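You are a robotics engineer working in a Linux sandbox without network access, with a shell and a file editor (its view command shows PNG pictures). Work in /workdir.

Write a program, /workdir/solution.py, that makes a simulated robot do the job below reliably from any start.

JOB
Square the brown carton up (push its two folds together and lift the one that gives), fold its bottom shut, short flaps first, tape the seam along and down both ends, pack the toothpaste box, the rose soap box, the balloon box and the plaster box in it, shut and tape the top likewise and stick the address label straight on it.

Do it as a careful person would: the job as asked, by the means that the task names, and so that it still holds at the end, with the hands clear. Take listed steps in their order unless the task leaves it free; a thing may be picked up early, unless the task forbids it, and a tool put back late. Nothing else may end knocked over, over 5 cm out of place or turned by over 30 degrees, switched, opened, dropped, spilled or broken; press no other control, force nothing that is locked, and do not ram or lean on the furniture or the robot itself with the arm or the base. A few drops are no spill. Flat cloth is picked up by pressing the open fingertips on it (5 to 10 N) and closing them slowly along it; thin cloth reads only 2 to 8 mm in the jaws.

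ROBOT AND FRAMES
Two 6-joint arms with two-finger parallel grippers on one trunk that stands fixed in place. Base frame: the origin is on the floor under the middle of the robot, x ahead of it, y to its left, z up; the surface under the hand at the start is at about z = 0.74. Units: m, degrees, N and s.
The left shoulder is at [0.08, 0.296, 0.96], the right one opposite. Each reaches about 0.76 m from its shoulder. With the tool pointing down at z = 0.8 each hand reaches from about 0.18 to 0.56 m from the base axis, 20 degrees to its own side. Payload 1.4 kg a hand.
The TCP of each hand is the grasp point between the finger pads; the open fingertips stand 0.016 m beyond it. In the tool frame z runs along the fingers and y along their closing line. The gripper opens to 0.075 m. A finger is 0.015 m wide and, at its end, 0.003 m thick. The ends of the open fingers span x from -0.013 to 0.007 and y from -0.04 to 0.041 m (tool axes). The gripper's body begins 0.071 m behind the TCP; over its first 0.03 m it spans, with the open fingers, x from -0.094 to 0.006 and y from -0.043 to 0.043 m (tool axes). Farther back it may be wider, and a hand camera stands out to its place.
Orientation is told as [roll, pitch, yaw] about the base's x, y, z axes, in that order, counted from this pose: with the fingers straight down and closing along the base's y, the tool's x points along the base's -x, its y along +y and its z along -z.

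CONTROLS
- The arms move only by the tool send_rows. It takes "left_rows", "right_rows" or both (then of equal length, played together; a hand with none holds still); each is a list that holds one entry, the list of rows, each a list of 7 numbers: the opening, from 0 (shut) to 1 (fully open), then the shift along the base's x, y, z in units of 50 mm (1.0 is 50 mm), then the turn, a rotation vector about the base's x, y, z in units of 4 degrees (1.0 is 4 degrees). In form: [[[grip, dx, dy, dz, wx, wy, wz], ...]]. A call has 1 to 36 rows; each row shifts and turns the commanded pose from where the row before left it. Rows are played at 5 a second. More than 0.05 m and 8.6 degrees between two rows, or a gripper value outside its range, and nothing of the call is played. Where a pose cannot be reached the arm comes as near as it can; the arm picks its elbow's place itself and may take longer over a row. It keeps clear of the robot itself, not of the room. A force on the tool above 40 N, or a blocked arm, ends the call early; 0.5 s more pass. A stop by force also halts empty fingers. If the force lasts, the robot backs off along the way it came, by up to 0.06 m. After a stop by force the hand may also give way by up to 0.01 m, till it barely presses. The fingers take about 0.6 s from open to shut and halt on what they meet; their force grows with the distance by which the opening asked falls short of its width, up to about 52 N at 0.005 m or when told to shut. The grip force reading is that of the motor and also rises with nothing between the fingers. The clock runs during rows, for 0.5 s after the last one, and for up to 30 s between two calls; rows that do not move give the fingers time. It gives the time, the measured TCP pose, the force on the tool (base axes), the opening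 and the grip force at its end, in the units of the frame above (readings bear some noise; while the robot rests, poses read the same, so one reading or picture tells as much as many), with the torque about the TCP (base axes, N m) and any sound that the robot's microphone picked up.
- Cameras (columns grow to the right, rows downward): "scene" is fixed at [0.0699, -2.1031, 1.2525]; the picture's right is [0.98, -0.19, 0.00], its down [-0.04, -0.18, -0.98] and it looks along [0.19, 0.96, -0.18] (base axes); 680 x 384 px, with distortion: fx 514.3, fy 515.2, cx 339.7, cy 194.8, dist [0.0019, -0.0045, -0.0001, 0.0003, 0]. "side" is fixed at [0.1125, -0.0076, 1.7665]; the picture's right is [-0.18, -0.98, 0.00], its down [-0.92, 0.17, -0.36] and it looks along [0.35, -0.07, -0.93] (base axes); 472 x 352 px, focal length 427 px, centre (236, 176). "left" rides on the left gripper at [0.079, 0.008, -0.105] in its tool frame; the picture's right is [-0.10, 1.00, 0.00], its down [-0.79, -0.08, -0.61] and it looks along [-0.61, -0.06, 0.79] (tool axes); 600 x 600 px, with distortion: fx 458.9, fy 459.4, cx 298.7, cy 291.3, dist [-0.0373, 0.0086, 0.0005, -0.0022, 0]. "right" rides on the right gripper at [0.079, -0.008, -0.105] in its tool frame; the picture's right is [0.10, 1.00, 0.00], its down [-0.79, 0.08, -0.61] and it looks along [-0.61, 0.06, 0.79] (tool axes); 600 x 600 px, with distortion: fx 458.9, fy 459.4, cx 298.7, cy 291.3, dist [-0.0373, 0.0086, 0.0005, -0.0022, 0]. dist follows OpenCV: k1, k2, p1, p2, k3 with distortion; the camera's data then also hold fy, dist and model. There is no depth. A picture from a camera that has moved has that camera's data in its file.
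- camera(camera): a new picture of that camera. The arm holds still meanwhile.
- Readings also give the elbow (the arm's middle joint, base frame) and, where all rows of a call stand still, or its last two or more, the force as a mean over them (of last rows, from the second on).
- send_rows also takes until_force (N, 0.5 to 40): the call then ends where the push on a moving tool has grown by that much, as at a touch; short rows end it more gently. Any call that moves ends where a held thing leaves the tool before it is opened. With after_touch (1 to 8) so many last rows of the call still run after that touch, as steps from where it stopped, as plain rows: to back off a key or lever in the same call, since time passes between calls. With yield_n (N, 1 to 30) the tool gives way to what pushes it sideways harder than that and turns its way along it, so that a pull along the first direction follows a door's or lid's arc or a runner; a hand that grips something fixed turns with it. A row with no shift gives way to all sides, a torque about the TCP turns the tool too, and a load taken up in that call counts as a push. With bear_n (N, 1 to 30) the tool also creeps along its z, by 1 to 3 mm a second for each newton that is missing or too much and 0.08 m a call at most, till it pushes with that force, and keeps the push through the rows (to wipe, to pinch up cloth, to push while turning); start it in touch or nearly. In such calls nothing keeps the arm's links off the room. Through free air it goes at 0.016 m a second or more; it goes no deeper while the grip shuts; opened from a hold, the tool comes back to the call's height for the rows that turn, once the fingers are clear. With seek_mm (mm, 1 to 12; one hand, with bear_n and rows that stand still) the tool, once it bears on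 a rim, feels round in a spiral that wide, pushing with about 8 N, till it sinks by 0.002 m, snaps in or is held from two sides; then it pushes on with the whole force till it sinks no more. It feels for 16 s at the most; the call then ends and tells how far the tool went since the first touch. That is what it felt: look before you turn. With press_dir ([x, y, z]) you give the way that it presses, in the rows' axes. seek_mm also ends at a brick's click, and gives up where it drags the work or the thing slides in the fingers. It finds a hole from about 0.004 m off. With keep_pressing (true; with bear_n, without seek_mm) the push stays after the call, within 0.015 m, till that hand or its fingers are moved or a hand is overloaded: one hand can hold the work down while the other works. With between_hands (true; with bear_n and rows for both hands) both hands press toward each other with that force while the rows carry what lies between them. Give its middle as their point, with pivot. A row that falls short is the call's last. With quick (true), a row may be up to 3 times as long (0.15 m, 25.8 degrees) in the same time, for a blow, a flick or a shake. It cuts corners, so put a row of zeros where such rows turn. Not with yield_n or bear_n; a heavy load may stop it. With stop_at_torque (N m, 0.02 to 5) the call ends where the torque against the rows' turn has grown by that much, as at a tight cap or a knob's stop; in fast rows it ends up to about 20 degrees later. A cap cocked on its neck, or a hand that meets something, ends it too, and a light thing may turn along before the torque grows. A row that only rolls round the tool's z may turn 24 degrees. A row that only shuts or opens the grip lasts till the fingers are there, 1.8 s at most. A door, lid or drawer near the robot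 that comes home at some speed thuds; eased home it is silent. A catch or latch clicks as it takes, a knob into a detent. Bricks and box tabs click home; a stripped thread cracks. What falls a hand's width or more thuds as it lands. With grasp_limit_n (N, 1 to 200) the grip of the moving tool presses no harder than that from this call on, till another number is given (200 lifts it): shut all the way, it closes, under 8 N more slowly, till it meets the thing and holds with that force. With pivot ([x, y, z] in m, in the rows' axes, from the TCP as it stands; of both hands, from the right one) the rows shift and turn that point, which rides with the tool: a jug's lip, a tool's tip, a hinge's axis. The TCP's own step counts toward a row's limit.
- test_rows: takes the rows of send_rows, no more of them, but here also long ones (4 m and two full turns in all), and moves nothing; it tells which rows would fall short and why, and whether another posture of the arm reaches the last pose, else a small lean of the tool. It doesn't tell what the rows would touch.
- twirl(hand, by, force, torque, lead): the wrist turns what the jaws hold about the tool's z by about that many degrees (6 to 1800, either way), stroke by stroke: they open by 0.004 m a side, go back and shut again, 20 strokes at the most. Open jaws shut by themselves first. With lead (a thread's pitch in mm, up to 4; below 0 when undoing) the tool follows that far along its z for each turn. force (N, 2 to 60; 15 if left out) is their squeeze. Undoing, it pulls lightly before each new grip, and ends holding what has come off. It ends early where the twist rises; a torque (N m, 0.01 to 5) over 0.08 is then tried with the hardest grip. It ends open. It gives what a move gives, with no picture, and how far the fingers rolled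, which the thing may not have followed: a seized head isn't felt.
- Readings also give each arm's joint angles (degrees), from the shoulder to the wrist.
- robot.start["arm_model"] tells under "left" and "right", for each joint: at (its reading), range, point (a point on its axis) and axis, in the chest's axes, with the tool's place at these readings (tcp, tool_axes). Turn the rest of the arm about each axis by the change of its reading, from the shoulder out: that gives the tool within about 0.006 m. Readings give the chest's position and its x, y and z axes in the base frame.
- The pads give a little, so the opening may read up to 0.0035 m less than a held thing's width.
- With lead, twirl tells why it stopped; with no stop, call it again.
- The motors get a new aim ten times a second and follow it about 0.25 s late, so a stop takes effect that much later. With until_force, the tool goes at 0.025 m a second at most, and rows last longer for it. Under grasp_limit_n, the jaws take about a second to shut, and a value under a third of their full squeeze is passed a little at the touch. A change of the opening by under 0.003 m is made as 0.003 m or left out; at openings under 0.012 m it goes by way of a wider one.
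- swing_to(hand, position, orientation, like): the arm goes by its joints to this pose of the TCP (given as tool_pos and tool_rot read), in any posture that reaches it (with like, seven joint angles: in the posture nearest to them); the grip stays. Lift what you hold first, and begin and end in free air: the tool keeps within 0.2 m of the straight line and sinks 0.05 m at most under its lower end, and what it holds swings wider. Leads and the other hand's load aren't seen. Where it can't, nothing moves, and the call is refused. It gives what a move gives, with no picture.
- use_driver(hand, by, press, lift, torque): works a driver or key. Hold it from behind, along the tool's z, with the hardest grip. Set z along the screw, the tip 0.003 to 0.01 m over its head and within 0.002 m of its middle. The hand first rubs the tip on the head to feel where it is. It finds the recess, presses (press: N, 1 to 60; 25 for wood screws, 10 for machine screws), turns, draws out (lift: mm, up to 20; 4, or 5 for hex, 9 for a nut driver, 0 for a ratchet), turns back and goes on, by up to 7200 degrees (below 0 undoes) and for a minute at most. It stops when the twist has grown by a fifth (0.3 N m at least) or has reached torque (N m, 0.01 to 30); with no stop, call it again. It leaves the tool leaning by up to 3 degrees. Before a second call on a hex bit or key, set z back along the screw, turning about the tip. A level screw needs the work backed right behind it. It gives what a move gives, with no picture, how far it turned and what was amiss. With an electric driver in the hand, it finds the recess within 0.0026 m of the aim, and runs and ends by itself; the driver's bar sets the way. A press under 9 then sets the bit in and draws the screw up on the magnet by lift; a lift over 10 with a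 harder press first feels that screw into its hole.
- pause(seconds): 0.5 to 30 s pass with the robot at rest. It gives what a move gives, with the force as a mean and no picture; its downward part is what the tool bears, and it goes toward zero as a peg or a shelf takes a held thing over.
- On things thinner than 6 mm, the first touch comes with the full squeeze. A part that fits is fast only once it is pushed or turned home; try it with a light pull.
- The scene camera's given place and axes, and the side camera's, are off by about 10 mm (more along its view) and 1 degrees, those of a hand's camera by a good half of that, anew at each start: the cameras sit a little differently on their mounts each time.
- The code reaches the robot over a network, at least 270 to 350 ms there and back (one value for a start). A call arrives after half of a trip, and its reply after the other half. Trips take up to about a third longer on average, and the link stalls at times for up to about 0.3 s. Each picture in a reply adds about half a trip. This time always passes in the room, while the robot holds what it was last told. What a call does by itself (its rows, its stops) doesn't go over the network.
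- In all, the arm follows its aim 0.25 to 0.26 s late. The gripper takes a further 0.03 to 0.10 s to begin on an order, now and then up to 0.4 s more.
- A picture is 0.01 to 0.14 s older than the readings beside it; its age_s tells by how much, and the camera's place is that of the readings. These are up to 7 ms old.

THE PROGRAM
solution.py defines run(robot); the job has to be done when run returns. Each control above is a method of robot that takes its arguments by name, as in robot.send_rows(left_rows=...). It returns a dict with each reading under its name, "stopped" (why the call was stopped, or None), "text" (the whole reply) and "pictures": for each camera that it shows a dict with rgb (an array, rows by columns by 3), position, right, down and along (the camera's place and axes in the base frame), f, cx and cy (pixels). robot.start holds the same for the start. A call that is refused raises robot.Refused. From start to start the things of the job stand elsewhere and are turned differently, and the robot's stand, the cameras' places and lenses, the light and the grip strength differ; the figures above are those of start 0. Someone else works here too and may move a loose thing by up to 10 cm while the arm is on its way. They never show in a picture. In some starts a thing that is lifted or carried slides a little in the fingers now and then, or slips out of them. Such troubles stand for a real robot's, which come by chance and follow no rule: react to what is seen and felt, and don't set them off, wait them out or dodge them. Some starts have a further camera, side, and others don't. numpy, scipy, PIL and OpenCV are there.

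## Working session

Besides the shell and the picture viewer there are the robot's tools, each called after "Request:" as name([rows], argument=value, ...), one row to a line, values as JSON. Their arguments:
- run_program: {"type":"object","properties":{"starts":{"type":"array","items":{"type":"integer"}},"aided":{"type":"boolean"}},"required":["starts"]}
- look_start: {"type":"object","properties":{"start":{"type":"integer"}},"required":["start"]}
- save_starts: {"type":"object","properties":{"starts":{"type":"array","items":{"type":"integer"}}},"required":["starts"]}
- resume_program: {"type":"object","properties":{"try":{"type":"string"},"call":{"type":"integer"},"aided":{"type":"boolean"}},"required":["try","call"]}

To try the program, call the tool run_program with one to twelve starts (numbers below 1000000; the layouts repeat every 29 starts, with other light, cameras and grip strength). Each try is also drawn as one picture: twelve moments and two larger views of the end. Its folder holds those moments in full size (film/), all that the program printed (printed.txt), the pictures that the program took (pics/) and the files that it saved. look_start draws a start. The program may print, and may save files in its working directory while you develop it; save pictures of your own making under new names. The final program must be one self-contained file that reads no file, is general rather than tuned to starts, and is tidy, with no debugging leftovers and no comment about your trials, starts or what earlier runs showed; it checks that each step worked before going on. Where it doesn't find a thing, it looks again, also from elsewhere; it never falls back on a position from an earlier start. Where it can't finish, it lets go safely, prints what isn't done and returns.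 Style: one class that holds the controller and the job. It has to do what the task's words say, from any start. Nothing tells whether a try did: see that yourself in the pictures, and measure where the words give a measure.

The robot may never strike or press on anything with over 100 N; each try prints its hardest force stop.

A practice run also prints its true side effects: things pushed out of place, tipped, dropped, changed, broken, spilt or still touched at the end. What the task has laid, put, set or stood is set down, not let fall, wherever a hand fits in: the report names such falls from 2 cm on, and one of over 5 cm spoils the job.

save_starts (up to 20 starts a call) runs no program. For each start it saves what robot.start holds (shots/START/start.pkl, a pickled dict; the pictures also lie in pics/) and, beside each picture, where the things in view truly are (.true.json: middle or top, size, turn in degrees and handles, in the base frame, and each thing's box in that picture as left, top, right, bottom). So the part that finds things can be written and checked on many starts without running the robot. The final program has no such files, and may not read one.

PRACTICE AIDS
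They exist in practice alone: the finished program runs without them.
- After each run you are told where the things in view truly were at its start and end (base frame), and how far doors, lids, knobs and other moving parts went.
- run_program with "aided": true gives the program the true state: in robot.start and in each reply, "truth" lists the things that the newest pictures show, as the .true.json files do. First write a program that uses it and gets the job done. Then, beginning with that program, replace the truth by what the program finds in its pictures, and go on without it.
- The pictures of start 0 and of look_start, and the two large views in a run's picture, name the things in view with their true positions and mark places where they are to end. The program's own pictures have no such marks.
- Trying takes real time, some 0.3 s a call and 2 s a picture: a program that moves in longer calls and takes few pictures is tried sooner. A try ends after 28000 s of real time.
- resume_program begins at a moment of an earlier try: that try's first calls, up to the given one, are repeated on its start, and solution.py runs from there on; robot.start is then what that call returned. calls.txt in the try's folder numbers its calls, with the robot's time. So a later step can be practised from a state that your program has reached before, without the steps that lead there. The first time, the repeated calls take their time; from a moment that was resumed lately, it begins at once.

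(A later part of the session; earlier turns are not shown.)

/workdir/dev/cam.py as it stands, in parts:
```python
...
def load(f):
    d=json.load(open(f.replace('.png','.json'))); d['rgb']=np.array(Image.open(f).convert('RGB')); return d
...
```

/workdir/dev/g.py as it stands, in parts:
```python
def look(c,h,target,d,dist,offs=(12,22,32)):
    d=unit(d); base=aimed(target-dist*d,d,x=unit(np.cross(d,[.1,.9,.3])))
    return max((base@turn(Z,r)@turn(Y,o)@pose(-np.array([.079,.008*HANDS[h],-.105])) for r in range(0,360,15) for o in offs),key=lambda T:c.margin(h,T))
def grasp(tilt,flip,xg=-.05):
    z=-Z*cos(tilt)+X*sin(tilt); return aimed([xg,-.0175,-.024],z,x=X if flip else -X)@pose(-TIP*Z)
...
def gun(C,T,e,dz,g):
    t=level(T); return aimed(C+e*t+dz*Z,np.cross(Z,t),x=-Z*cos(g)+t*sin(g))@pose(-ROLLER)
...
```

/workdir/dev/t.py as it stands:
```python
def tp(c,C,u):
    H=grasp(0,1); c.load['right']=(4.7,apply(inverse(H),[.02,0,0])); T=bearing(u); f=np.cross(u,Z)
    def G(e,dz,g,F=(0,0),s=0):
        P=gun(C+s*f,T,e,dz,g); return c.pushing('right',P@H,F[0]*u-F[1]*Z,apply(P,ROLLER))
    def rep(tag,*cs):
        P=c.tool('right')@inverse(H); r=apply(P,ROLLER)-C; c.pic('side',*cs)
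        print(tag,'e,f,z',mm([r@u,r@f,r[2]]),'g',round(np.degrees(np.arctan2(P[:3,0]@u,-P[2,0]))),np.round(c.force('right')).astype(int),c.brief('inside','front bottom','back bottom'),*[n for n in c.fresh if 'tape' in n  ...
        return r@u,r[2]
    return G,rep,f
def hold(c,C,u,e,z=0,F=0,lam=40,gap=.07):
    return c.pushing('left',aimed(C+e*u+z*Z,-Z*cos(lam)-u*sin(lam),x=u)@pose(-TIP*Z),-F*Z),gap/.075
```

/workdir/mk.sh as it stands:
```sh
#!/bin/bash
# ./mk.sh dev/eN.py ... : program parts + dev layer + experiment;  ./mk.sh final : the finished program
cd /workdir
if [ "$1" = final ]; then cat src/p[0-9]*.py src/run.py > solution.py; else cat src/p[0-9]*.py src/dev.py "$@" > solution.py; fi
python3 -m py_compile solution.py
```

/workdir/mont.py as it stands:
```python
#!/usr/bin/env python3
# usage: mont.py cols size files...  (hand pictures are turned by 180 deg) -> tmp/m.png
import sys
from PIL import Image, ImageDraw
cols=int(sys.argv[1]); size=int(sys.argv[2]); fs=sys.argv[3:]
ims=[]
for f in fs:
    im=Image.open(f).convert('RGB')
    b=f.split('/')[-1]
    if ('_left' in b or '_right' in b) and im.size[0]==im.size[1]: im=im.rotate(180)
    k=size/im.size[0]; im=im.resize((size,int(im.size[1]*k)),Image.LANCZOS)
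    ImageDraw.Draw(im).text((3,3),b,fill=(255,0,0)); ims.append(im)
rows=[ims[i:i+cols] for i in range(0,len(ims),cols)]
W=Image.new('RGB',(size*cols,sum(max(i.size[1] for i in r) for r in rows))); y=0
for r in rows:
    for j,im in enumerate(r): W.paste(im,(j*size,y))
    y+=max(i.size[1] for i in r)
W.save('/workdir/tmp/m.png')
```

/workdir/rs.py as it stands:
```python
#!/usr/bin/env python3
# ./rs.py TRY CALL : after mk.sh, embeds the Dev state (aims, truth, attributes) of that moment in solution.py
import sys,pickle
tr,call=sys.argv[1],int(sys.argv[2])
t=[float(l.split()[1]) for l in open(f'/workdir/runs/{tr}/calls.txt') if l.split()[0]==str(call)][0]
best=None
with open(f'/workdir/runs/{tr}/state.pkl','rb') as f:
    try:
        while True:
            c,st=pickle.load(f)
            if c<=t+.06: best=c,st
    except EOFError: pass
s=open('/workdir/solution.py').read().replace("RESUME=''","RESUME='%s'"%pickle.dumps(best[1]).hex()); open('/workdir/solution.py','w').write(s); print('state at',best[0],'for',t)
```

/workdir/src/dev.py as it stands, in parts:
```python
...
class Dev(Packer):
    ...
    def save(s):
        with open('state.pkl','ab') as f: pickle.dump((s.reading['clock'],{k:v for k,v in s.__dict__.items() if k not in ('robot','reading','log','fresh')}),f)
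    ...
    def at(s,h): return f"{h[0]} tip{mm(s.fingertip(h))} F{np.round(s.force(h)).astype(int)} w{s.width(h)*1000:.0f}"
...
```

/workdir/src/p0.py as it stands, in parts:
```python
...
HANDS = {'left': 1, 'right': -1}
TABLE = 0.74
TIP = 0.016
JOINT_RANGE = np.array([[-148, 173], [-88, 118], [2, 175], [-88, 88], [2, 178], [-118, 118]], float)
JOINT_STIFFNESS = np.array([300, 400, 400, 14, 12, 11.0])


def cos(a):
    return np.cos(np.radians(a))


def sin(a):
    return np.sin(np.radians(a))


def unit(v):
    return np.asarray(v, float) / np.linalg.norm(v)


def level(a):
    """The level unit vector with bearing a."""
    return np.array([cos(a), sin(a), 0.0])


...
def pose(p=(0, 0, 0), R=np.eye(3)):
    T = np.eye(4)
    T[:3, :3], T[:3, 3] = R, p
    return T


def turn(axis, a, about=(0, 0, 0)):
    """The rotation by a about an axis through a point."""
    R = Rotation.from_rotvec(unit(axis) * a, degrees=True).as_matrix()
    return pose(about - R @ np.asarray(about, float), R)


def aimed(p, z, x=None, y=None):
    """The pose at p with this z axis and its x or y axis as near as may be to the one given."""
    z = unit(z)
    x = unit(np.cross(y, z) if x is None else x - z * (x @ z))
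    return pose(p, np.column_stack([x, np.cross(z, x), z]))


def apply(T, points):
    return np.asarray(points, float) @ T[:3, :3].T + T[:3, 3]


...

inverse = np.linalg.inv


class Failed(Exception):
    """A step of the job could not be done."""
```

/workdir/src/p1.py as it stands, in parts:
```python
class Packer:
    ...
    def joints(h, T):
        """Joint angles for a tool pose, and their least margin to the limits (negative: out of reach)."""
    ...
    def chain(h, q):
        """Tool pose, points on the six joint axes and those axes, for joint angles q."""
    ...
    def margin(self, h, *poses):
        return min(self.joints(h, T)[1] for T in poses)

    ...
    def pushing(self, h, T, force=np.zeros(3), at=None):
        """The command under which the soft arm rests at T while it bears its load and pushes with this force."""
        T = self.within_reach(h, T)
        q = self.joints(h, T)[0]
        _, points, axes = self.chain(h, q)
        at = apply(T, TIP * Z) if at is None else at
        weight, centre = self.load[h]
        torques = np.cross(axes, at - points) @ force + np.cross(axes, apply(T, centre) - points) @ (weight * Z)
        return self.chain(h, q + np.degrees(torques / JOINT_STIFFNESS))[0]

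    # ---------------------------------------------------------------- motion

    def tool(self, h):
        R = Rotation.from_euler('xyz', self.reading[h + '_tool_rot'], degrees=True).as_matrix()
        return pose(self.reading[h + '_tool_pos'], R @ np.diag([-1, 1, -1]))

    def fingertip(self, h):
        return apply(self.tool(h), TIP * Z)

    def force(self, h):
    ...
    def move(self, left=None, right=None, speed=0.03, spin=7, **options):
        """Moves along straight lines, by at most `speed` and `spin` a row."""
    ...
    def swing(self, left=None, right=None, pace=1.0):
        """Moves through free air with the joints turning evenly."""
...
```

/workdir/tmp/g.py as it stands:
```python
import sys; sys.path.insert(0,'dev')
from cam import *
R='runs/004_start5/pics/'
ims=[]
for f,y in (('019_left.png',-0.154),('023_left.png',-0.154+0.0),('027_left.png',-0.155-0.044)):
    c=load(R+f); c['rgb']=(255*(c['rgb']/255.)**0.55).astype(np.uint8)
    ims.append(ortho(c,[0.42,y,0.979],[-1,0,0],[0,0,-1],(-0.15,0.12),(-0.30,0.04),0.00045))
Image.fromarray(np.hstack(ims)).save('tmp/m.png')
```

Request:
resume_program(try="047_start3", call=133, aided=true)

```text
start 3: the program ran to its end; ended at 292 s after 31 calls; force stops 0; side effects: sa gun is still touched; sa label feed is still touched; picture: runs/048_start3/film.png
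truly, at the start (base frame, m): toothpaste box middle [0.31, 0.191, 0.756], turned 104.0 degrees; brown carton inside top [0.405, -0.005, 0.828], turned -90.0 degrees; rose soap box middle [0.419, 0.245, 0.755], turned 168.0 degrees; balloon box middle [0.351, 0.367, 0.758], turned 138.0 degrees; plaster box middle [0.335, -0.37, 0.753], turned -93.0 degrees; address label middle [0.535, 0.24, 0.815], turned -90.0 degrees; blue tape gun middle [0.484, -0.441, 0.769], turned 10.0 degrees; brown carton right bottom flap middle [0.36, -0.21, 0.745], turned to -0.0 degrees (shut 90.0, open 0.0); brown carton back bottom flap middle [0.356, -0.175, 0.752], turned to 0.0 degrees (shut 90.0, open 0.0); brown carton right wall middle [0.45, -0.21, 0.745], turned to 2.0 degrees (shut 90.0, open 0.0); brown carton back wall middle [0.45, -0.175, 0.752], turned to 178.0 degrees (shut 90.0, open 0.0); brown carton right top flap middle [0.54, -0.21, 0.745], turned to -0.0 degrees (shut 90.0, open 0.0); brown carton back top flap middle [0.544, -0.175, 0.752], turned to 0.0 degrees (shut 90.0, open 0.0)
truly, at the end (base frame, m): brown carton middle [0.376, -0.161, 0.876], turned -73.0 degrees; toothpaste box middle [0.31, 0.191, 0.756], turned 104.0 degrees; brown carton inside top [0.459, -0.136, 0.921], turned -73.0 degrees; rose soap box middle [0.419, 0.245, 0.755], turned 168.0 degrees; balloon box middle [0.351, 0.367, 0.758], turned 138.0 degrees; plaster box middle [0.335, -0.37, 0.753], turned -93.0 degrees; address label middle [0.535, 0.24, 0.815], turned -90.0 degrees; blue tape gun middle [0.369, 0.091, 1.007], turned -77.0 degrees; label feeder middle [0.561, 0.24, 0.777], turned -90.0 degrees; brown carton left wall middle [0.423, -0.016, 0.876], turned to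 92.0 degrees (shut 90.0, open 0.0); brown carton left bottom flap middle [0.437, -0.057, 0.923], turned to 90.0 degrees (shut 90.0, open 0.0); brown carton left top flap middle [0.423, -0.016, 0.787], turned to -0.0 degrees (shut 90.0, open 0.0); brown carton back wall middle [0.54, -0.105, 0.876], turned to 88.0 degrees (shut 90.0, open 0.0); brown carton back bottom flap middle [0.499, -0.117, 0.927], turned to 90.3 degrees (shut 90.0, open 0.0); brown carton back top flap middle [0.54, -0.105, 0.783], turned to -0.3 degrees (shut 90.0, open 0.0); brown carton front bottom flap middle [0.417, -0.149, 0.927], turned to 90.3 degrees (shut 90.0, open 0.0)
truly, parts that move: brown carton right bottom flap turns from 90 (shut) to 0 (open) degrees: -0 at the start, -0 to 90 on the way, 90 at the end; brown carton back bottom flap turns from 90 (shut) to 0 (open) degrees: 0 at the start, 0 to 90.3 on the way, 90.3 at the end; brown carton right wall turns from 90 (shut) to 0 (open) degrees: 2 at the start, 2 to 92 on the way, 92 at the end; brown carton back wall turns from 90 (shut) to 0 (open) degrees: 178 at the start, 88 to 178 on the way, 88 at the end; brown carton right top flap turns from 90 (shut) to 0 (open) degrees: -0 at the start, -0 to -0 on the way, 0 at the end; brown carton back top flap turns from 90 (shut) to 0 (open) degrees: 0 at the start, -0.3 to 0 on the way, -0.3 at the end; brown carton front bottom flap turns from 90 (shut) to 0 (open) degrees: 90.3 at the start, 90.3 to 90.3 on the way, 90.3 at the end; brown carton left bottom flap turns from 90 (shut) to 0 (open) degrees: 90 at the start, 90 to 90 on the way, 90 at the end
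   >> 260s the left forearm leant on something, up to 23 N
   >> 263s the left forearm leant on something, up to 23 N
   >> 263s heard: rip, rip
roll e,f,z [34  6 13] g -40 [ 0 -2  7] bbf:90 fbf:90 i:[ 457 -121  921]y-74tNone
   >> 267s the left forearm leant on something, up to 24 N
   >> 267s heard: rip
roll e,f,z [91  3 16] g -47 [ 0 -1  5] bbf:90 fbf:90 i:[ 456 -121  921]y-74tNone
   >> 272s the left forearm leant on something, up to 24 N
   >> 272s heard: rip
over e,f,z [179  -1  12] g -45 [-2 -3 -4] bbf:90 fbf:90 i:[ 456 -121  921]y-74tNone
   >> 274s the left forearm leant on something, up to 23 N
a20 e,f,z [178  -1  -9] g -48 [ 1  1 -3] bbf:90 fbf:90 i:[ 456 -121  921]y-74tNone
   >> 277s the left forearm leant on something, up to 24 N
a40 e,f,z [177   0 -24] g -46 [ 0  0 -3] bbf:90 fbf:90 i:[ 456 -121  921]y-74tNone
   >> 280s the left forearm leant on something, up to 25 N
a60 e,f,z [168   3 -39] g -46 [ 0  2 -2] bbf:90 fbf:90 i:[ 456 -121  921]y-74tNone
   >> 282s the left forearm leant on something, up to 24 N
a75 e,f,z [150  -2 -52] g -48 [ 1  2 -5] bbf:90 fbf:90 i:[ 456 -121  921]y-74tNone
   >> 284s the left forearm leant on something, up to 23 N
a90 e,f,z [136  -3 -58] g -48 [ 1  2 -4] bbf:90 fbf:90 i:[ 456 -121  921]y-74tNone
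   >> 287s the left forearm leant on something, up to 23 N
press e,f,z [113  -9 -51] g -51 [ 0  0 -6] bbf:90 fbf:90 i:[ 459 -136  921]y-73tNone
   >> 291s the left forearm leant on something, up to 23 N
off e,f,z [156 -22 -45] g -49 [ -6 -14 -10] bbf:90 fbf:90 i:[ 459 -136  921]y-73tNone
```

```bash
cd /workdir && ./mont.py 3 450 $(ls runs/048_start3/pics/*left.png | tail -9)
```

```text
(no output)
```

View /workdir/tmp/m.png

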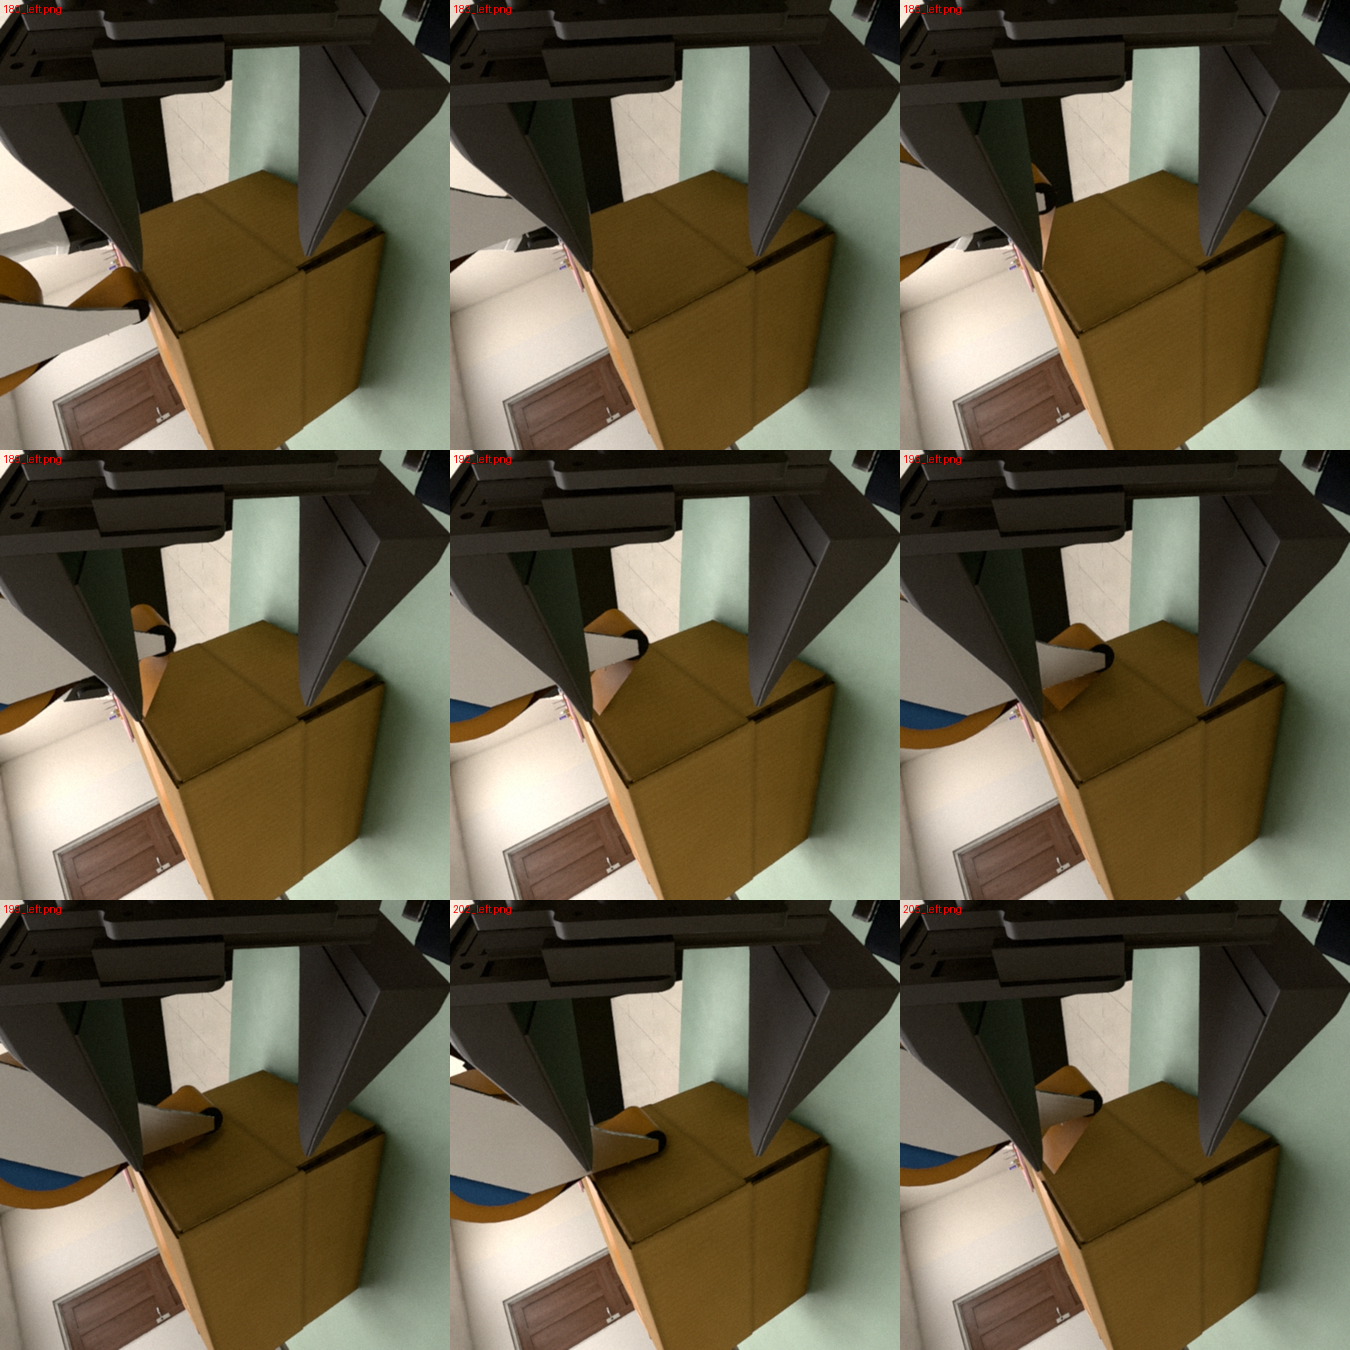

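```bash
cd /workdir
python3 - <<'E'
s=open('src/p1.py').read()
s=s.replace("""    # ---------------------------------------------------------------- motion
""","""    def body(self, h, T, opening=None):
        \"\"\"Balls (x, y, z, radius) that fill the hand and its arm; the first ten are the fingers.\"\"\"
        half = 0.0375 * (self.opening[h] if opening is None else opening)
        finger = FINGER_BALLS + (0, half, 0, 0)
        hand = np.vstack([np.stack([finger, finger * (1, -1, 1, 1)], 1).reshape(-1, 4), HAND_BALLS])
        _, (_, shoulder, elbow, forearm, wrist, _), axes = self.chain(h, self.joints(h, T)[0])
        knee = elbow + 0.06 * np.cross(unit(forearm - elbow), axes[1])
        arm = [(*(wrist + 0.06 * HANDS[h] * axes[4]), 0.036), (*forearm, 0.04), (*elbow, 0.048)]
        arm += [(*(knee + k * (forearm - knee)), 0.032) for k in (0.15, 0.33, 0.5, 0.67, 0.83)]
        arm += [(*(shoulder + k * (elbow - shoulder)), 0.042) for k in (0.2, 0.4, 0.6, 0.8)]
        return np.vstack([moved(T, hand), arm])

    # ---------------------------------------------------------------- motion
""")
open('src/p1.py','w').write(s)
s=open('src/p0.py').read()
s=s.replace("""JOINT_STIFFNESS = np.array([300, 400, 400, 14, 12, 11.0])
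""","""JOINT_STIFFNESS = np.array([300, 400, 400, 14, 12, 11.0])
FINGER_BALLS = np.array([[0, 0.002, 0.011, 0.005], [-0.008, 0.004, -0.006, 0.011], [-0.02, 0.009, -0.029, 0.019],
                         [-0.055, 0.012, -0.048, 0.017], [-0.08, 0.012, -0.058, 0.014]])
HAND_BALLS = np.array([[x, y, -0.074, 0.019] for x in (-0.077, -0.044, -0.011) for y in (-0.03, 0, 0.03)]
                      + [[-0.044, 0, z, 0.034] for z in (-0.11, -0.145, -0.18)]
                      + [[0.02, 0, -0.125, 0.012], [0.05, 0, -0.125, 0.012], [0.087, 0, -0.118, 0.021]])
""")
s=s.replace("""inverse = np.linalg.inv
""","""inverse = np.linalg.inv


def moved(T, balls):
    return np.column_stack([apply(T, balls[:, :3]), balls[:, 3]])


def gap(balls, others):
    \"\"\"The least distance between two sets of balls.\"\"\"
    return (np.linalg.norm(balls[:, None, :3] - others[:, :3], axis=2) - balls[:, 3:] - others[:, 3]).min()


def clearance(balls, boxes):
    \"\"\"The least distance from balls to the table and to boxes given as (pose, size).\"\"\"
    least = (balls[:, 2] - balls[:, 3]).min() - TABLE
    for T, size in boxes:
        out = np.abs((balls[:, :3] - T[:3, 3]) @ T[:3, :3]) - np.asarray(size) / 2
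        least = min(least, (np.linalg.norm(np.maximum(out, 0), axis=1) + np.minimum(out.max(1), 0) - balls[:, 3]).min())
    return least
""")
open('src/p0.py','w').write(s)
E
cat > dev/off.py <<'E'
import pickle,glob
class FakeRobot: start=pickle.load(open('/workdir/shots/3/start.pkl','rb'))
GUNB=np.array([[.044,.0105,0,.057],[.1415,-.0505,.015,.016],[.1415,-.0505,-.015,.016],[.105,-.03,0,.03]]+[[x,-.0175,0,.022] for x in (-.14,-.11,-.08,-.05,-.02)])
E
cat > tmp/v1.py <<'E'
# overlay the ball model on a scene picture
import sys,json
from PIL import Image,ImageDraw
exec(''.join(open(f).read() for f in ('src/p0.py','src/p1.py','dev/g.py','dev/off.py')))
c=Packer(FakeRobot)
def st(tr,t):
    best=None
    with open(f'runs/{tr}/state.pkl','rb') as f:
        try:
            while True:
                k,s=pickle.load(f)
                if k<=t: best=s
        except EOFError: pass
    return best
out=[]
for tr,pic,t in (('046_start3','134_scene',0),('043_start3','107_scene',176)):
    pass
for s0,name in ((3,'scene'),(3,'side')):
    S=pickle.load(open(f'shots/{s0}/start.pkl','rb')); FakeRobot.start=S; c=Packer(FakeRobot); P=S['pictures'][name]
    im=Image.fromarray(P['rgb']).resize((P['rgb'].shape[1]*2,P['rgb'].shape[0]*2)); d=ImageDraw.Draw(im)
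    for h in HANDS:
        for b in c.body(h,c.tool(h)):
            v=b[:3]-P['position']; z=v@P['along']
            if z<.05: continue
            x,y=2*(P['cx']+P['f']*(v@P['right'])/z),2*(P['cy']+P['f']*(v@P['down'])/z); r=2*P['f']*b[3]/z
            d.ellipse((x-r,y-r,x+r,y+r),outline=(255,0,0))
    out.append(im)
S=pickle.load(open('shots/0/start.pkl','rb')); FakeRobot.start=S; c=Packer(FakeRobot); P=S['pictures']['scene']
im=Image.fromarray(P['rgb']).resize((680*5,384*5),Image.LANCZOS); d=ImageDraw.Draw(im)
for b in c.body('right',c.tool('right')):
    v=b[:3]-P['position']; z=v@P['along']; x,y=5*(P['cx']+P['f']*(v@P['right'])/z),5*(P['cy']+P['f']*(v@P['down'])/z); r=5*P['f']*b[3]/z
    d.ellipse((x-r,y-r,x+r,y+r),outline=(255,0,0))
W=Image.new('RGB',(944+700,704)); W.paste(out[1],(0,0)); W.paste(im.crop((1100,400,1800,1104)),(944,0)); W.save('tmp/m.png')
E
python3 tmp/v1.py
```

```text
(no output)
```

View /workdir/tmp/m.png

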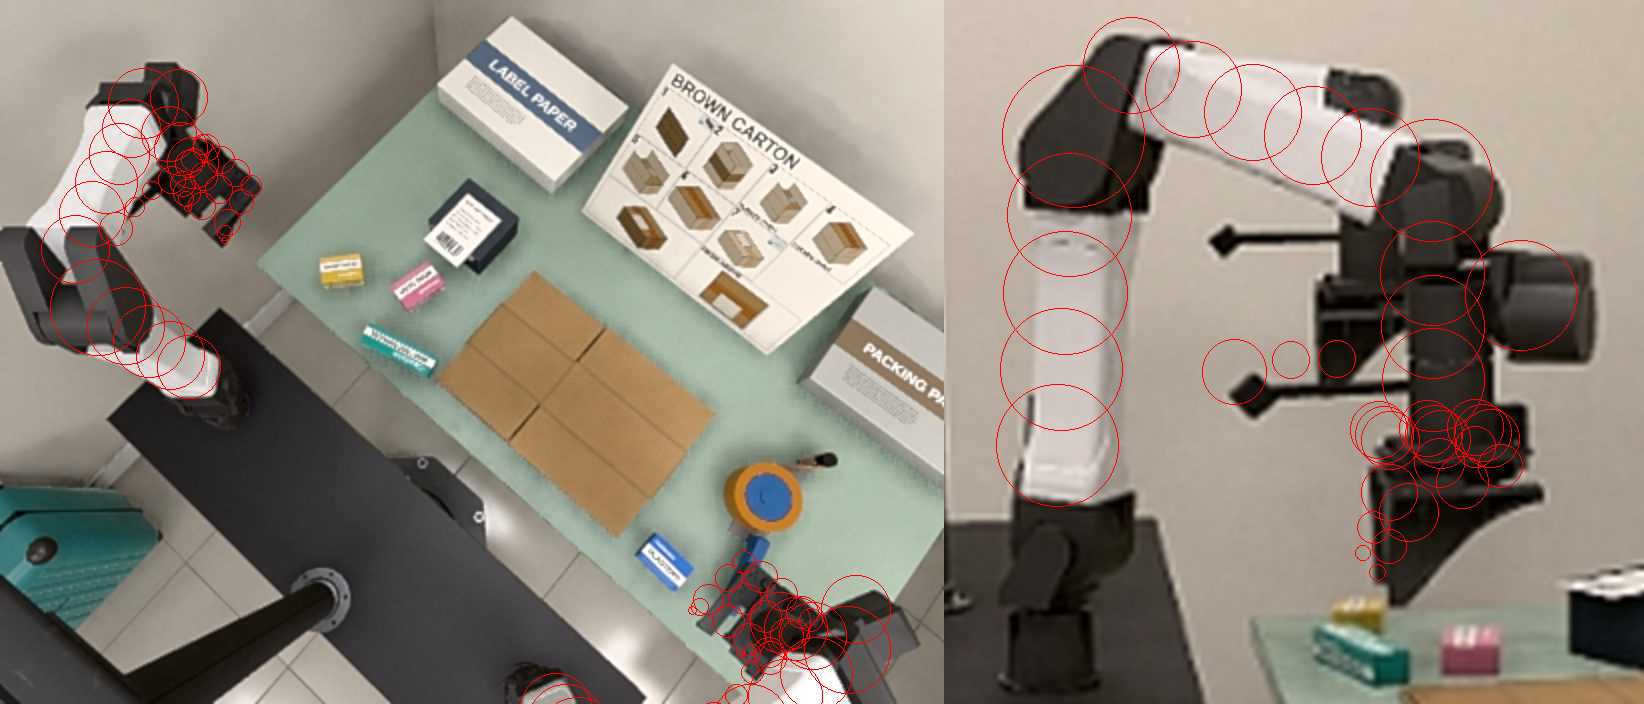

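```bash
cd /workdir && cat > tmp/s8.py <<'E'
exec(''.join(open(f).read() for f in ('src/p0.py','src/p1.py','dev/g.py','dev/off.py')))
c=Packer(FakeRobot); H=grasp(0,1)
CHEST=(pose([.05,0,.8]),(.2,.8,.18))
for top in (.929,.847):
  for x,y,T in ((.45,-.12,105),(.45,-.06,105),(.45,-.12,90),(.45,-.06,120),(.45,0,120),(.42,-.06,105),(.48,-.06,120),(.45,0,135)):
    C=np.array([x,y,top]); u=level(T); f=np.cross(u,Z); box=(pose(C-(top-.74)/2*Z)@turn(Z,T),(.247,.177,top-.74))
    out=[]
    for g in (-62,-80,-105):
        P=gun(C,T,.1355,-.055,g); R=P@H; mr=c.margin('right',R); rb=np.vstack([c.body('right',R,.3),moved(P,GUNB)])
        best=(-99,)
        for e in (-.08,-.04,0,.04):
          for s in (0,.03):
            for lam in (10,25,40,55):
              for az in (-30,0,30,60,90):
                d=u*cos(az)+f*sin(az)
                for ro in (0,90,180,270):
                    L=aimed(C+e*u+s*f,-Z*cos(lam)-d*sin(lam),x=d)@turn(Z,ro)@pose(-TIP*Z); m=c.margin('left',L)
                    if m<3: continue
                    b=c.body('left',L,0); k=min(gap(b,rb),clearance(b[2:],[box])+.02)
                    sc=min(m,k*400)
                    if sc>best[0]: best=(round(sc),round(m),int(k*1000),e,s,lam,az,ro)
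        out.append(f"g{g} mr{mr:.0f} cl{clearance(rb[:38],[CHEST])*1000:.0f} {best}")
    print(top,x,y,T,'m1 %.0f'%c.margin('right',gun(C,T,-.165,-.06,5)@H),' | '.join(out))
E
python3 tmp/s8.py
```

```text
0.929 0.45 -0.12 105 m1 39 g-62 mr31 cl67 (9, 34, 21, 0, 0, 40, -30, 90) | g-80 mr29 cl26 (11, 33, 27, 0.04, 0, 25, -30, 90) | g-105 mr13 cl-9 (13, 16, 32, 0.04, 0, 25, -30, 0)
0.929 0.45 -0.06 105 m1 38 g-62 mr29 cl59 (9, 30, 22, 0, 0, 40, -30, 90) | g-80 mr28 cl27 (11, 28, 27, 0.04, 0, 25, -30, 90) | g-105 mr13 cl-9 (13, 22, 32, 0, 0, 25, -30, 0)
0.929 0.45 -0.12 90 m1 27 g-62 mr23 cl55 (11, 19, 27, 0, 0, 25, -30, 90) | g-80 mr21 cl41 (12, 38, 30, 0, 0, 40, -30, 0) | g-105 mr-13 cl-27 (12, 40, 30, 0.04, 0.03, 40, -30, 0)
0.929 0.45 -0.06 120 m1 46 g-62 mr36 cl70 (9, 53, 23, 0, 0.03, 40, 0, 270) | g-80 mr30 cl17 (11, 40, 26, 0.04, 0.03, 55, 30, 0) | g-105 mr13 cl-73 (13, 20, 32, 0, 0, 25, -30, 0)
0.929 0.45 0 120 m1 46 g-62 mr38 cl63 (4, 36, 10, 0.04, 0.03, 40, -30, 90) | g-80 mr36 cl17 (-1, 11, -2, 0.04, 0, 55, 0, 90) | g-105 mr13 cl-72 (13, 41, 32, 0.04, 0, 25, -30, 0)
0.929 0.42 -0.06 105 m1 32 g-62 mr26 cl60 (6, 64, 14, 0, 0, 55, -30, 0) | g-80 mr25 cl18 (8, 31, 19, 0.04, 0, 40, -30, 90) | g-105 mr13 cl-34 (13, 33, 32, 0, 0, 25, -30, 0)
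0.929 0.48 -0.06 120 m1 48 g-62 mr37 cl69 (9, 10, 23, 0, 0.03, 40, 0, 90) | g-80 mr31 cl17 (10, 11, 25, 0.04, 0, 25, 0, 90) | g-105 mr13 cl-48 (13, 30, 32, 0.04, 0, 25, -30, 0)
0.929 0.45 0 135 m1 47 g-62 mr32 cl69 (9, 22, 22, 0, 0.03, 40, 0, 90) | g-80 mr24 cl9 (7, 43, 18, 0.04, 0.03, 55, 0, 270) | g-105 mr12 cl-85 (13, 16, 32, -0.04, 0, 25, -30, 0)
0.847 0.45 -0.12 105 m1 22 g-62 mr28 cl17 (11, 33, 27, 0.04, 0, 25, -30, 90) | g-80 mr26 cl-7 (13, 13, 32, 0, 0, 25, -30, 0) | g-105 mr13 cl-34 (13, 13, 32, 0, 0, 25, -30, 0)
0.847 0.45 -0.06 105 m1 21 g-62 mr29 cl19 (11, 31, 27, 0, 0, 25, -30, 90) | g-80 mr28 cl-5 (13, 20, 32, -0.04, 0, 25, -30, 0) | g-105 mr-16 cl-73 (13, 20, 32, -0.04, 0, 25, -30, 0)
0.847 0.45 -0.12 90 m1 16 g-62 mr23 cl47 (12, 38, 30, -0.04, 0, 40, -30, 0) | g-80 mr13 cl29 (13, 32, 32, 0.04, 0, 25, -30, 0) | g-105 mr-37 cl-48 (13, 32, 32, 0.04, 0, 25, -30, 0)
0.847 0.45 -0.06 120 m1 27 g-62 mr23 cl2 (12, 35, 30, 0.04, 0.03, 25, 30, 0) | g-80 mr20 cl-65 (13, 39, 32, 0, 0, 25, -30, 0) | g-105 mr13 cl-73 (13, 15, 32, -0.04, 0, 25, -30, 0)
0.847 0.45 0 120 m1 27 g-62 mr34 cl2 (6, 10, 13, 0, 0, 40, 0, 90) | g-80 mr33 cl-65 (9, 36, 23, 0.04, 0.03, 40, -30, 90) | g-105 mr13 cl-72 (13, 18, 32, -0.08, 0, 25, -30, 0)
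0.847 0.42 -0.06 105 m1 20 g-62 mr26 cl4 (10, 31, 25, 0.04, 0, 25, -30, 90) | g-80 mr25 cl-32 (13, 55, 32, 0.04, 0, 25, -30, 0) | g-105 mr-2 cl-57 (13, 33, 32, -0.04, 0, 25, -30, 0)
0.847 0.48 -0.06 120 m1 30 g-62 mr24 cl3 (11, 45, 28, 0.04, 0.03, 40, 30, 0) | g-80 mr21 cl-44 (13, 27, 32, 0, 0, 25, -30, 0) | g-105 mr13 cl-48 (13, 27, 32, 0, 0, 25, -30, 0)
0.847 0.45 0 135 m1 34 g-62 mr17 cl0 (13, 34, 32, 0.04, 0, 25, 60, 0) | g-80 mr12 cl-65 (13, 37, 32, -0.04, 0, 25, -30, 0) | g-105 mr6 cl-109 (13, 14, 32, -0.08, 0, 25, 0, 0)
```

```bash
cd /workdir && cat >> dev/t.py <<'E'
GUNB=np.array([[.044,.0105,0,.057],[.1415,-.0505,.015,.016],[.1415,-.0505,-.015,.016],[.105,-.03,0,.03]]+[[x,-.0175,0,.022] for x in (-.14,-.11,-.08,-.05,-.02)])
def cross_hold(c,C,u,z=0,F=0,e=.02,lam=35,az=-30,ro=90):
    f=np.cross(u,Z); d=u*cos(az)+f*sin(az)
    return c.pushing('left',aimed(C+e*u+z*Z,-Z*cos(lam)-d*sin(lam),x=d)@turn(Z,ro)@pose(-TIP*Z),-F*Z),.5
E
cat > dev/e26.py <<'E'
def run(robot):
    c=Dev(robot); C,u=c.C,c.u; G,rep,f=tp(c,C,u)
    park=aimed([.42,.40,1.12],-Z*.8+X*.3-Y*.5,x=Y-X)
    c.swing(left=park)
    c.move(right=G(.03,.008,-40,(1,10),.0),speed=.008,spin=4); rep('roll')
    c.move(right=G(.10,.008,-45,(1,8),.0),speed=.008,spin=4); rep('roll')
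    c.move(right=[G(.115,.010,-45,(1,2),.0),G(.125,.012,-45),G(.175,.012,-45)],speed=.006,spin=4); rep('over')
    for g in (-20,0,20,35):
        c.move(right=G(.18,.012,g),speed=.006); rep('g%d'%g)
        if 'snap' in c.reading['text']: c.move(right=G(.25,.05,-30)); c.pic('scene','side','left'); return
    c.move(right=G(.18,.012,-60),speed=.006)
    c.move(right=[G(.1235+.055*cos(a)+.012*sin(a),-.055*sin(a)+.012*cos(a),-70) for a in (20,40,60,70)],speed=.008); rep('down')
    c.swing(left=cross_hold(c,C,u,.12,e=.04)); c.move(left=[cross_hold(c,C,u,.02),cross_hold(c,C,u,0,5),cross_hold(c,C,u,0,24)],speed=.012); print(c.at('left'))
    for F in (0,2,4,6,8):
        c.move(right=G(.1355,-.05,-70,(-F,0)),speed=.005); rep('press%d'%F)
        if 'snap' in c.reading['text']: break
    c.move(right=G(.17,-.05,-70),speed=.01); rep('off','scene')
    c.move(left=[cross_hold(c,C,u,0,0),cross_hold(c,C,u,.12,e=.04)]); c.swing(left=park)
    c.move(right=[G(.2,.0,-60),G(.17,.08,-45),G(-.1,.15,-20)]); rep('away')
    c.swing(left=look(c,'left',C+.1*u-.03*Z,-u*.8-.55*Z+.2*f,.33)); c.pic('left')
E
./mk.sh dev/g.py dev/t.py dev/e26.py && ./rs.py 047_start3 133
```

```text
state at 250.0 for 250.8
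```

Request:
resume_program(try="047_start3", call=133, aided=true)

```text
start 3: the program ran to its end; ended at 332 s after 40 calls; force stops 0; side effects: sa gun is still touched; picture: runs/049_start3/film.png
truly, at the start (base frame, m): toothpaste box middle [0.31, 0.191, 0.756], turned 104.0 degrees; brown carton inside top [0.405, -0.005, 0.828], turned -90.0 degrees; rose soap box middle [0.419, 0.245, 0.755], turned 168.0 degrees; balloon box middle [0.351, 0.367, 0.758], turned 138.0 degrees; plaster box middle [0.335, -0.37, 0.753], turned -93.0 degrees; address label middle [0.535, 0.24, 0.815], turned -90.0 degrees; blue tape gun middle [0.484, -0.441, 0.769], turned 10.0 degrees; brown carton right bottom flap middle [0.36, -0.21, 0.745], turned to -0.0 degrees (shut 90.0, open 0.0); brown carton back bottom flap middle [0.356, -0.175, 0.752], turned to 0.0 degrees (shut 90.0, open 0.0); brown carton right wall middle [0.45, -0.21, 0.745], turned to 2.0 degrees (shut 90.0, open 0.0); brown carton back wall middle [0.45, -0.175, 0.752], turned to 178.0 degrees (shut 90.0, open 0.0); brown carton right top flap middle [0.54, -0.21, 0.745], turned to -0.0 degrees (shut 90.0, open 0.0); brown carton back top flap middle [0.544, -0.175, 0.752], turned to 0.0 degrees (shut 90.0, open 0.0)
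truly, at the end (base frame, m): brown carton middle [0.38, -0.148, 0.876], turned -73.0 degrees; toothpaste box middle [0.31, 0.191, 0.756], turned 104.0 degrees; brown carton inside top [0.463, -0.122, 0.921], turned -73.0 degrees; rose soap box middle [0.419, 0.245, 0.755], turned 168.0 degrees; balloon box middle [0.351, 0.367, 0.758], turned 138.0 degrees; plaster box middle [0.335, -0.37, 0.753], turned -93.0 degrees; address label middle [0.535, 0.24, 0.815], turned -90.0 degrees; blue tape gun middle [0.475, -0.213, 1.232], turned -63.0 degrees; brown carton left bottom flap middle [0.441, -0.044, 0.923], turned to 90.0 degrees (shut 90.0, open 0.0); brown carton left wall middle [0.427, -0.003, 0.876], turned to 92.0 degrees (shut 90.0, open 0.0); brown carton front bottom flap middle [0.421, -0.135, 0.927], turned to 90.3 degrees (shut 90.0, open 0.0); brown carton left top flap middle [0.427, -0.003, 0.787], turned to -0.0 degrees (shut 90.0, open 0.0); brown carton back bottom flap middle [0.503, -0.104, 0.927], turned to 90.2 degrees (shut 90.0, open 0.0); brown carton back wall middle [0.544, -0.091, 0.876], turned to 88.0 degrees (shut 90.0, open 0.0); brown carton right bottom flap middle [0.484, -0.195, 0.923], turned to 90.0 degrees (shut 90.0, open 0.0); brown carton front top flap middle [0.379, -0.148, 0.783], turned to -0.8 degrees (shut 90.0, open 0.0)
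truly, parts that move: brown carton right bottom flap turns from 90 (shut) to 0 (open) degrees: -0 at the start, -0 to 90 on the way, 90 at the end; brown carton back bottom flap turns from 90 (shut) to 0 (open) degrees: 0 at the start, 0 to 90.3 on the way, 90.2 at the end; brown carton right wall turns from 90 (shut) to 0 (open) degrees: 2 at the start, 2 to 92 on the way, 92 at the end; brown carton back wall turns from 90 (shut) to 0 (open) degrees: 178 at the start, 88 to 178 on the way, 88 at the end; brown carton right top flap turns from 90 (shut) to 0 (open) degrees: -0 at the start, -0 to -0 on the way, -0 at the end; brown carton back top flap turns from 90 (shut) to 0 (open) degrees: 0 at the start, -0.6 to 1.3 on the way, 1.3 at the end; brown carton left bottom flap turns from 90 (shut) to 0 (open) degrees: 90 at the start, 90 to 90 on the way, 90 at the end; brown carton left wall turns from 90 (shut) to 0 (open) degrees: 92 at the start, 92 to 92 on the way, 92 at the end
   >> 257s heard: snap, rip, rip
roll e,f,z [32  7 13] g -40 [-1 -2  8] bbf:90 fbf:90 i:[ 456 -121  921]y-74tNone
   >> 261s heard: rip, rip
roll e,f,z [97  3 16] g -47 [ 0 -3  6] bbf:90 fbf:90 i:[ 456 -121  921]y-74tNone
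over e,f,z [176  -2  11] g -45 [-1 -2 -4] bbf:90 fbf:90 i:[ 457 -121  921]y-74tNone
g-20 e,f,z [180   0  12] g -20 [ 1  3 -4] bbf:90 fbf:90 i:[ 457 -121  921]y-74tNone
g0 e,f,z [180   1  13] g 0 [ 1  0 -3] bbf:90 fbf:90 i:[ 457 -121  921]y-74tNone
g20 e,f,z [178   0  10] g 19 [ 1  2 -3] bbf:90 fbf:90 i:[ 457 -121  921]y-74tNone
g35 e,f,z [180   0  10] g 34 [ 1  0 -4] bbf:90 fbf:90 i:[ 457 -121  921]y-74tNone
down e,f,z [156  -2 -49] g -70 [ 0  0 -5] bbf:90 fbf:90 i:[ 457 -121  921]y-74tNone
l tip[443 -92 926] F[-1  2 23] w36
press0 e,f,z [137  -2 -51] g -70 [ 0  2 -4] bbf:90 fbf:90 i:[ 460 -121  921]y-74tNone
press2 e,f,z [133  -3 -48] g -71 [-1  3 -4] bbf:90 fbf:90 i:[ 460 -121  921]y-74tNone
press4 e,f,z [132  -4 -47] g -71 [-1  3 -4] bbf:90 fbf:90 i:[ 460 -121  921]y-74tNone
press6 e,f,z [131  -4 -47] g -71 [ 0  4 -3] bbf:90 fbf:90 i:[ 460 -121  921]y-74tNone
press8 e,f,z [129  -4 -46] g -71 [-2  7 -5] bbf:90 fbf:90 i:[ 460 -121  921]y-74tNone
off e,f,z [169  -2 -50] g -70 [ 0 -4 -3] bbf:90 fbf:90 i:[ 460 -121  921]y-74tNone
   >> 328s heard: snap
away e,f,z [-103    3  151] g -21 [-1 -1 -6] bbf:90 fbf:90 i:[ 463 -122  921]y-73tNone
```

```bash
cd /workdir && ./mont.py 2 640 $(ls runs/049_start3/pics/*scene.png | tail -1) $(ls runs/049_start3/pics/*left.png | tail -1) $(ls runs/049_start3/pics/*side.png | tail -3 | head -1) $(ls runs/049_start3/pics/*side.png | tail -1); sed -n '134,175p' runs/049_start3/calls.txt | grep send | tr '\n' ';'
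```

```text
134 254.5 s send_rows;135 257.4 s send_rows;137 260.8 s send_rows;139 265.1 s send_rows;141 269.2 s send_rows;143 272.9 s send_rows;145 276.5 s send_rows;147 279.7 s send_rows;149 288.2 s send_rows;150 291.4 s send_rows;151 295.3 s send_rows;153 299.8 s send_rows;154 304.4 s send_rows;155 306.0 s send_rows;157 307.8 s send_rows;159 309.4 s send_rows;161 311.2 s send_rows;163 312.9 s send_rows;165 315.4 s send_rows;168 318.9 s send_rows;169 323.1 s send_rows;170 328.1 s send_rows;172 331.4 s send_rows;
```

View /workdir/tmp/m.png

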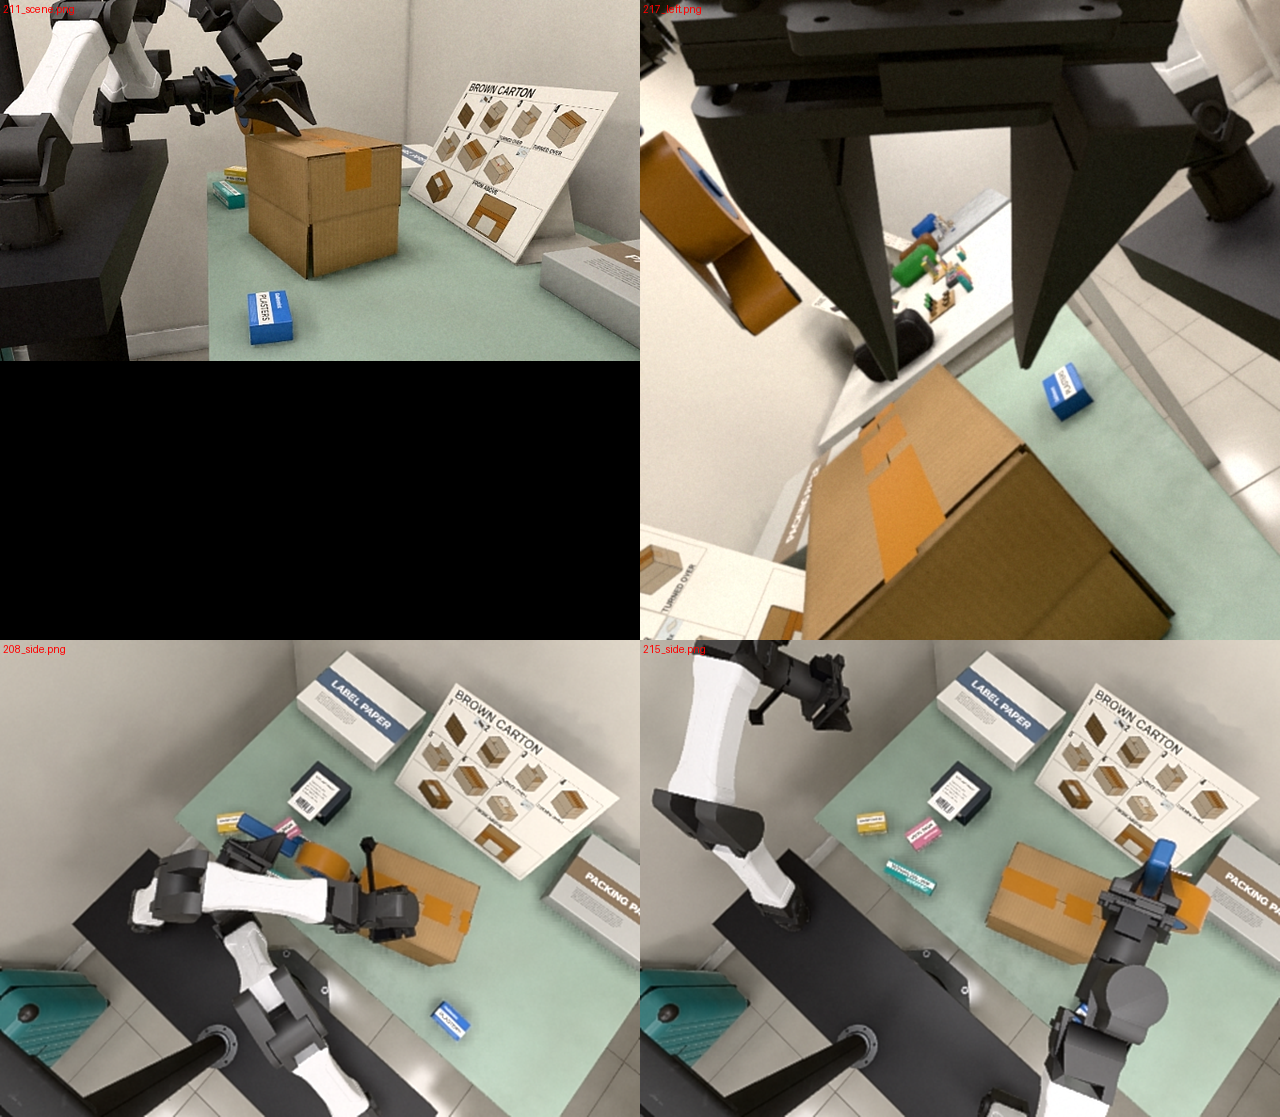

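```bash
cd /workdir && cat dev/cam.py | head -40; python3 -c "
from PIL import Image
a=Image.open('runs/049_start3/pics/217_left.png').rotate(180).crop((170,350,350,570)).resize((720,880),Image.LANCZOS)
b=Image.open('runs/047_start3/pics/183_left.png').rotate(180).crop((140,260,340,420)).resize((800,640),Image.LANCZOS)
W=Image.new('RGB',(1520,880)); W.paste(a,(0,0)); W.paste(b,(720,0)); W.save('tmp/m.png')"
```

```text
import json, numpy as np, cv2
from PIL import Image
def load(f):
    d=json.load(open(f.replace('.png','.json'))); d['rgb']=np.array(Image.open(f).convert('RGB')); return d
def proj(c,P):
    Q=(np.asarray(P,float)-c['position'])@np.array([c['right'],c['down'],c['along']]).T
    x=Q[...,0]/Q[...,2]; y=Q[...,1]/Q[...,2]; k1,k2,p1,p2,k3=c.get('dist',[0]*5); r=x*x+y*y; k=1+k1*r+k2*r*r+k3*r**3
    return np.stack([c['f']*(x*k+2*p1*x*y+p2*(r+2*x*x))+c['cx'],c.get('fy',c['f'])*(y*k+p1*(r+2*y*y)+2*p2*x*y)+c['cy']],-1)
def ray(c,uv):
    K=np.array([[c['f'],0,c['cx']],[0,c.get('fy',c['f']),c['cy']],[0,0,1]]); uv=np.array(uv,float)
    n=cv2.undistortPoints(uv.reshape(-1,1,2),K,np.array(c.get('dist',[0]*5),float)).reshape(-1,2)
    return (np.c_[n,np.ones(len(n))]@np.array([c['right'],c['down'],c['along']])).reshape(uv.shape[:-1]+(3,))
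def onz(c,uv,z):
    d=ray(c,uv); p=np.array(c['position']); return p+d*((z-p[2])/d[...,2])[...,None]
def ortho(c,O,a,b,ra,rb,res,grid=0.01):
    A,B=np.meshgrid(np.arange(ra[0],ra[1],res),np.arange(rb[0],rb[1],res))
    uv=proj(c,np.array(O)+A[...,None]*np.array(a)+B[...,None]*np.array(b)).astype(np.float32)
    im=cv2.remap(c['rgb'],uv[...,0],uv[...,1],cv2.INTER_CUBIC)
    if grid:
        o=im.copy()
        for v in np.arange(np.ceil(ra[0]/grid),ra[1]/grid):
            x=int(round((v*grid-ra[0])/res)); cv2.line(o,(x,0),(x,im.shape[0]),(255,0,0) if v%5==0 else (0,200,255),1)
        for v in np.arange(np.ceil(rb[0]/grid),rb[1]/grid):
            y=int(round((v*grid-rb[0])/res)); cv2.line(o,(0,y),(im.shape[1],y),(255,0,0) if v%5==0 else (0,200,255),1)
        im=cv2.addWeighted(im,.7,o,.3,0)
    return im
```

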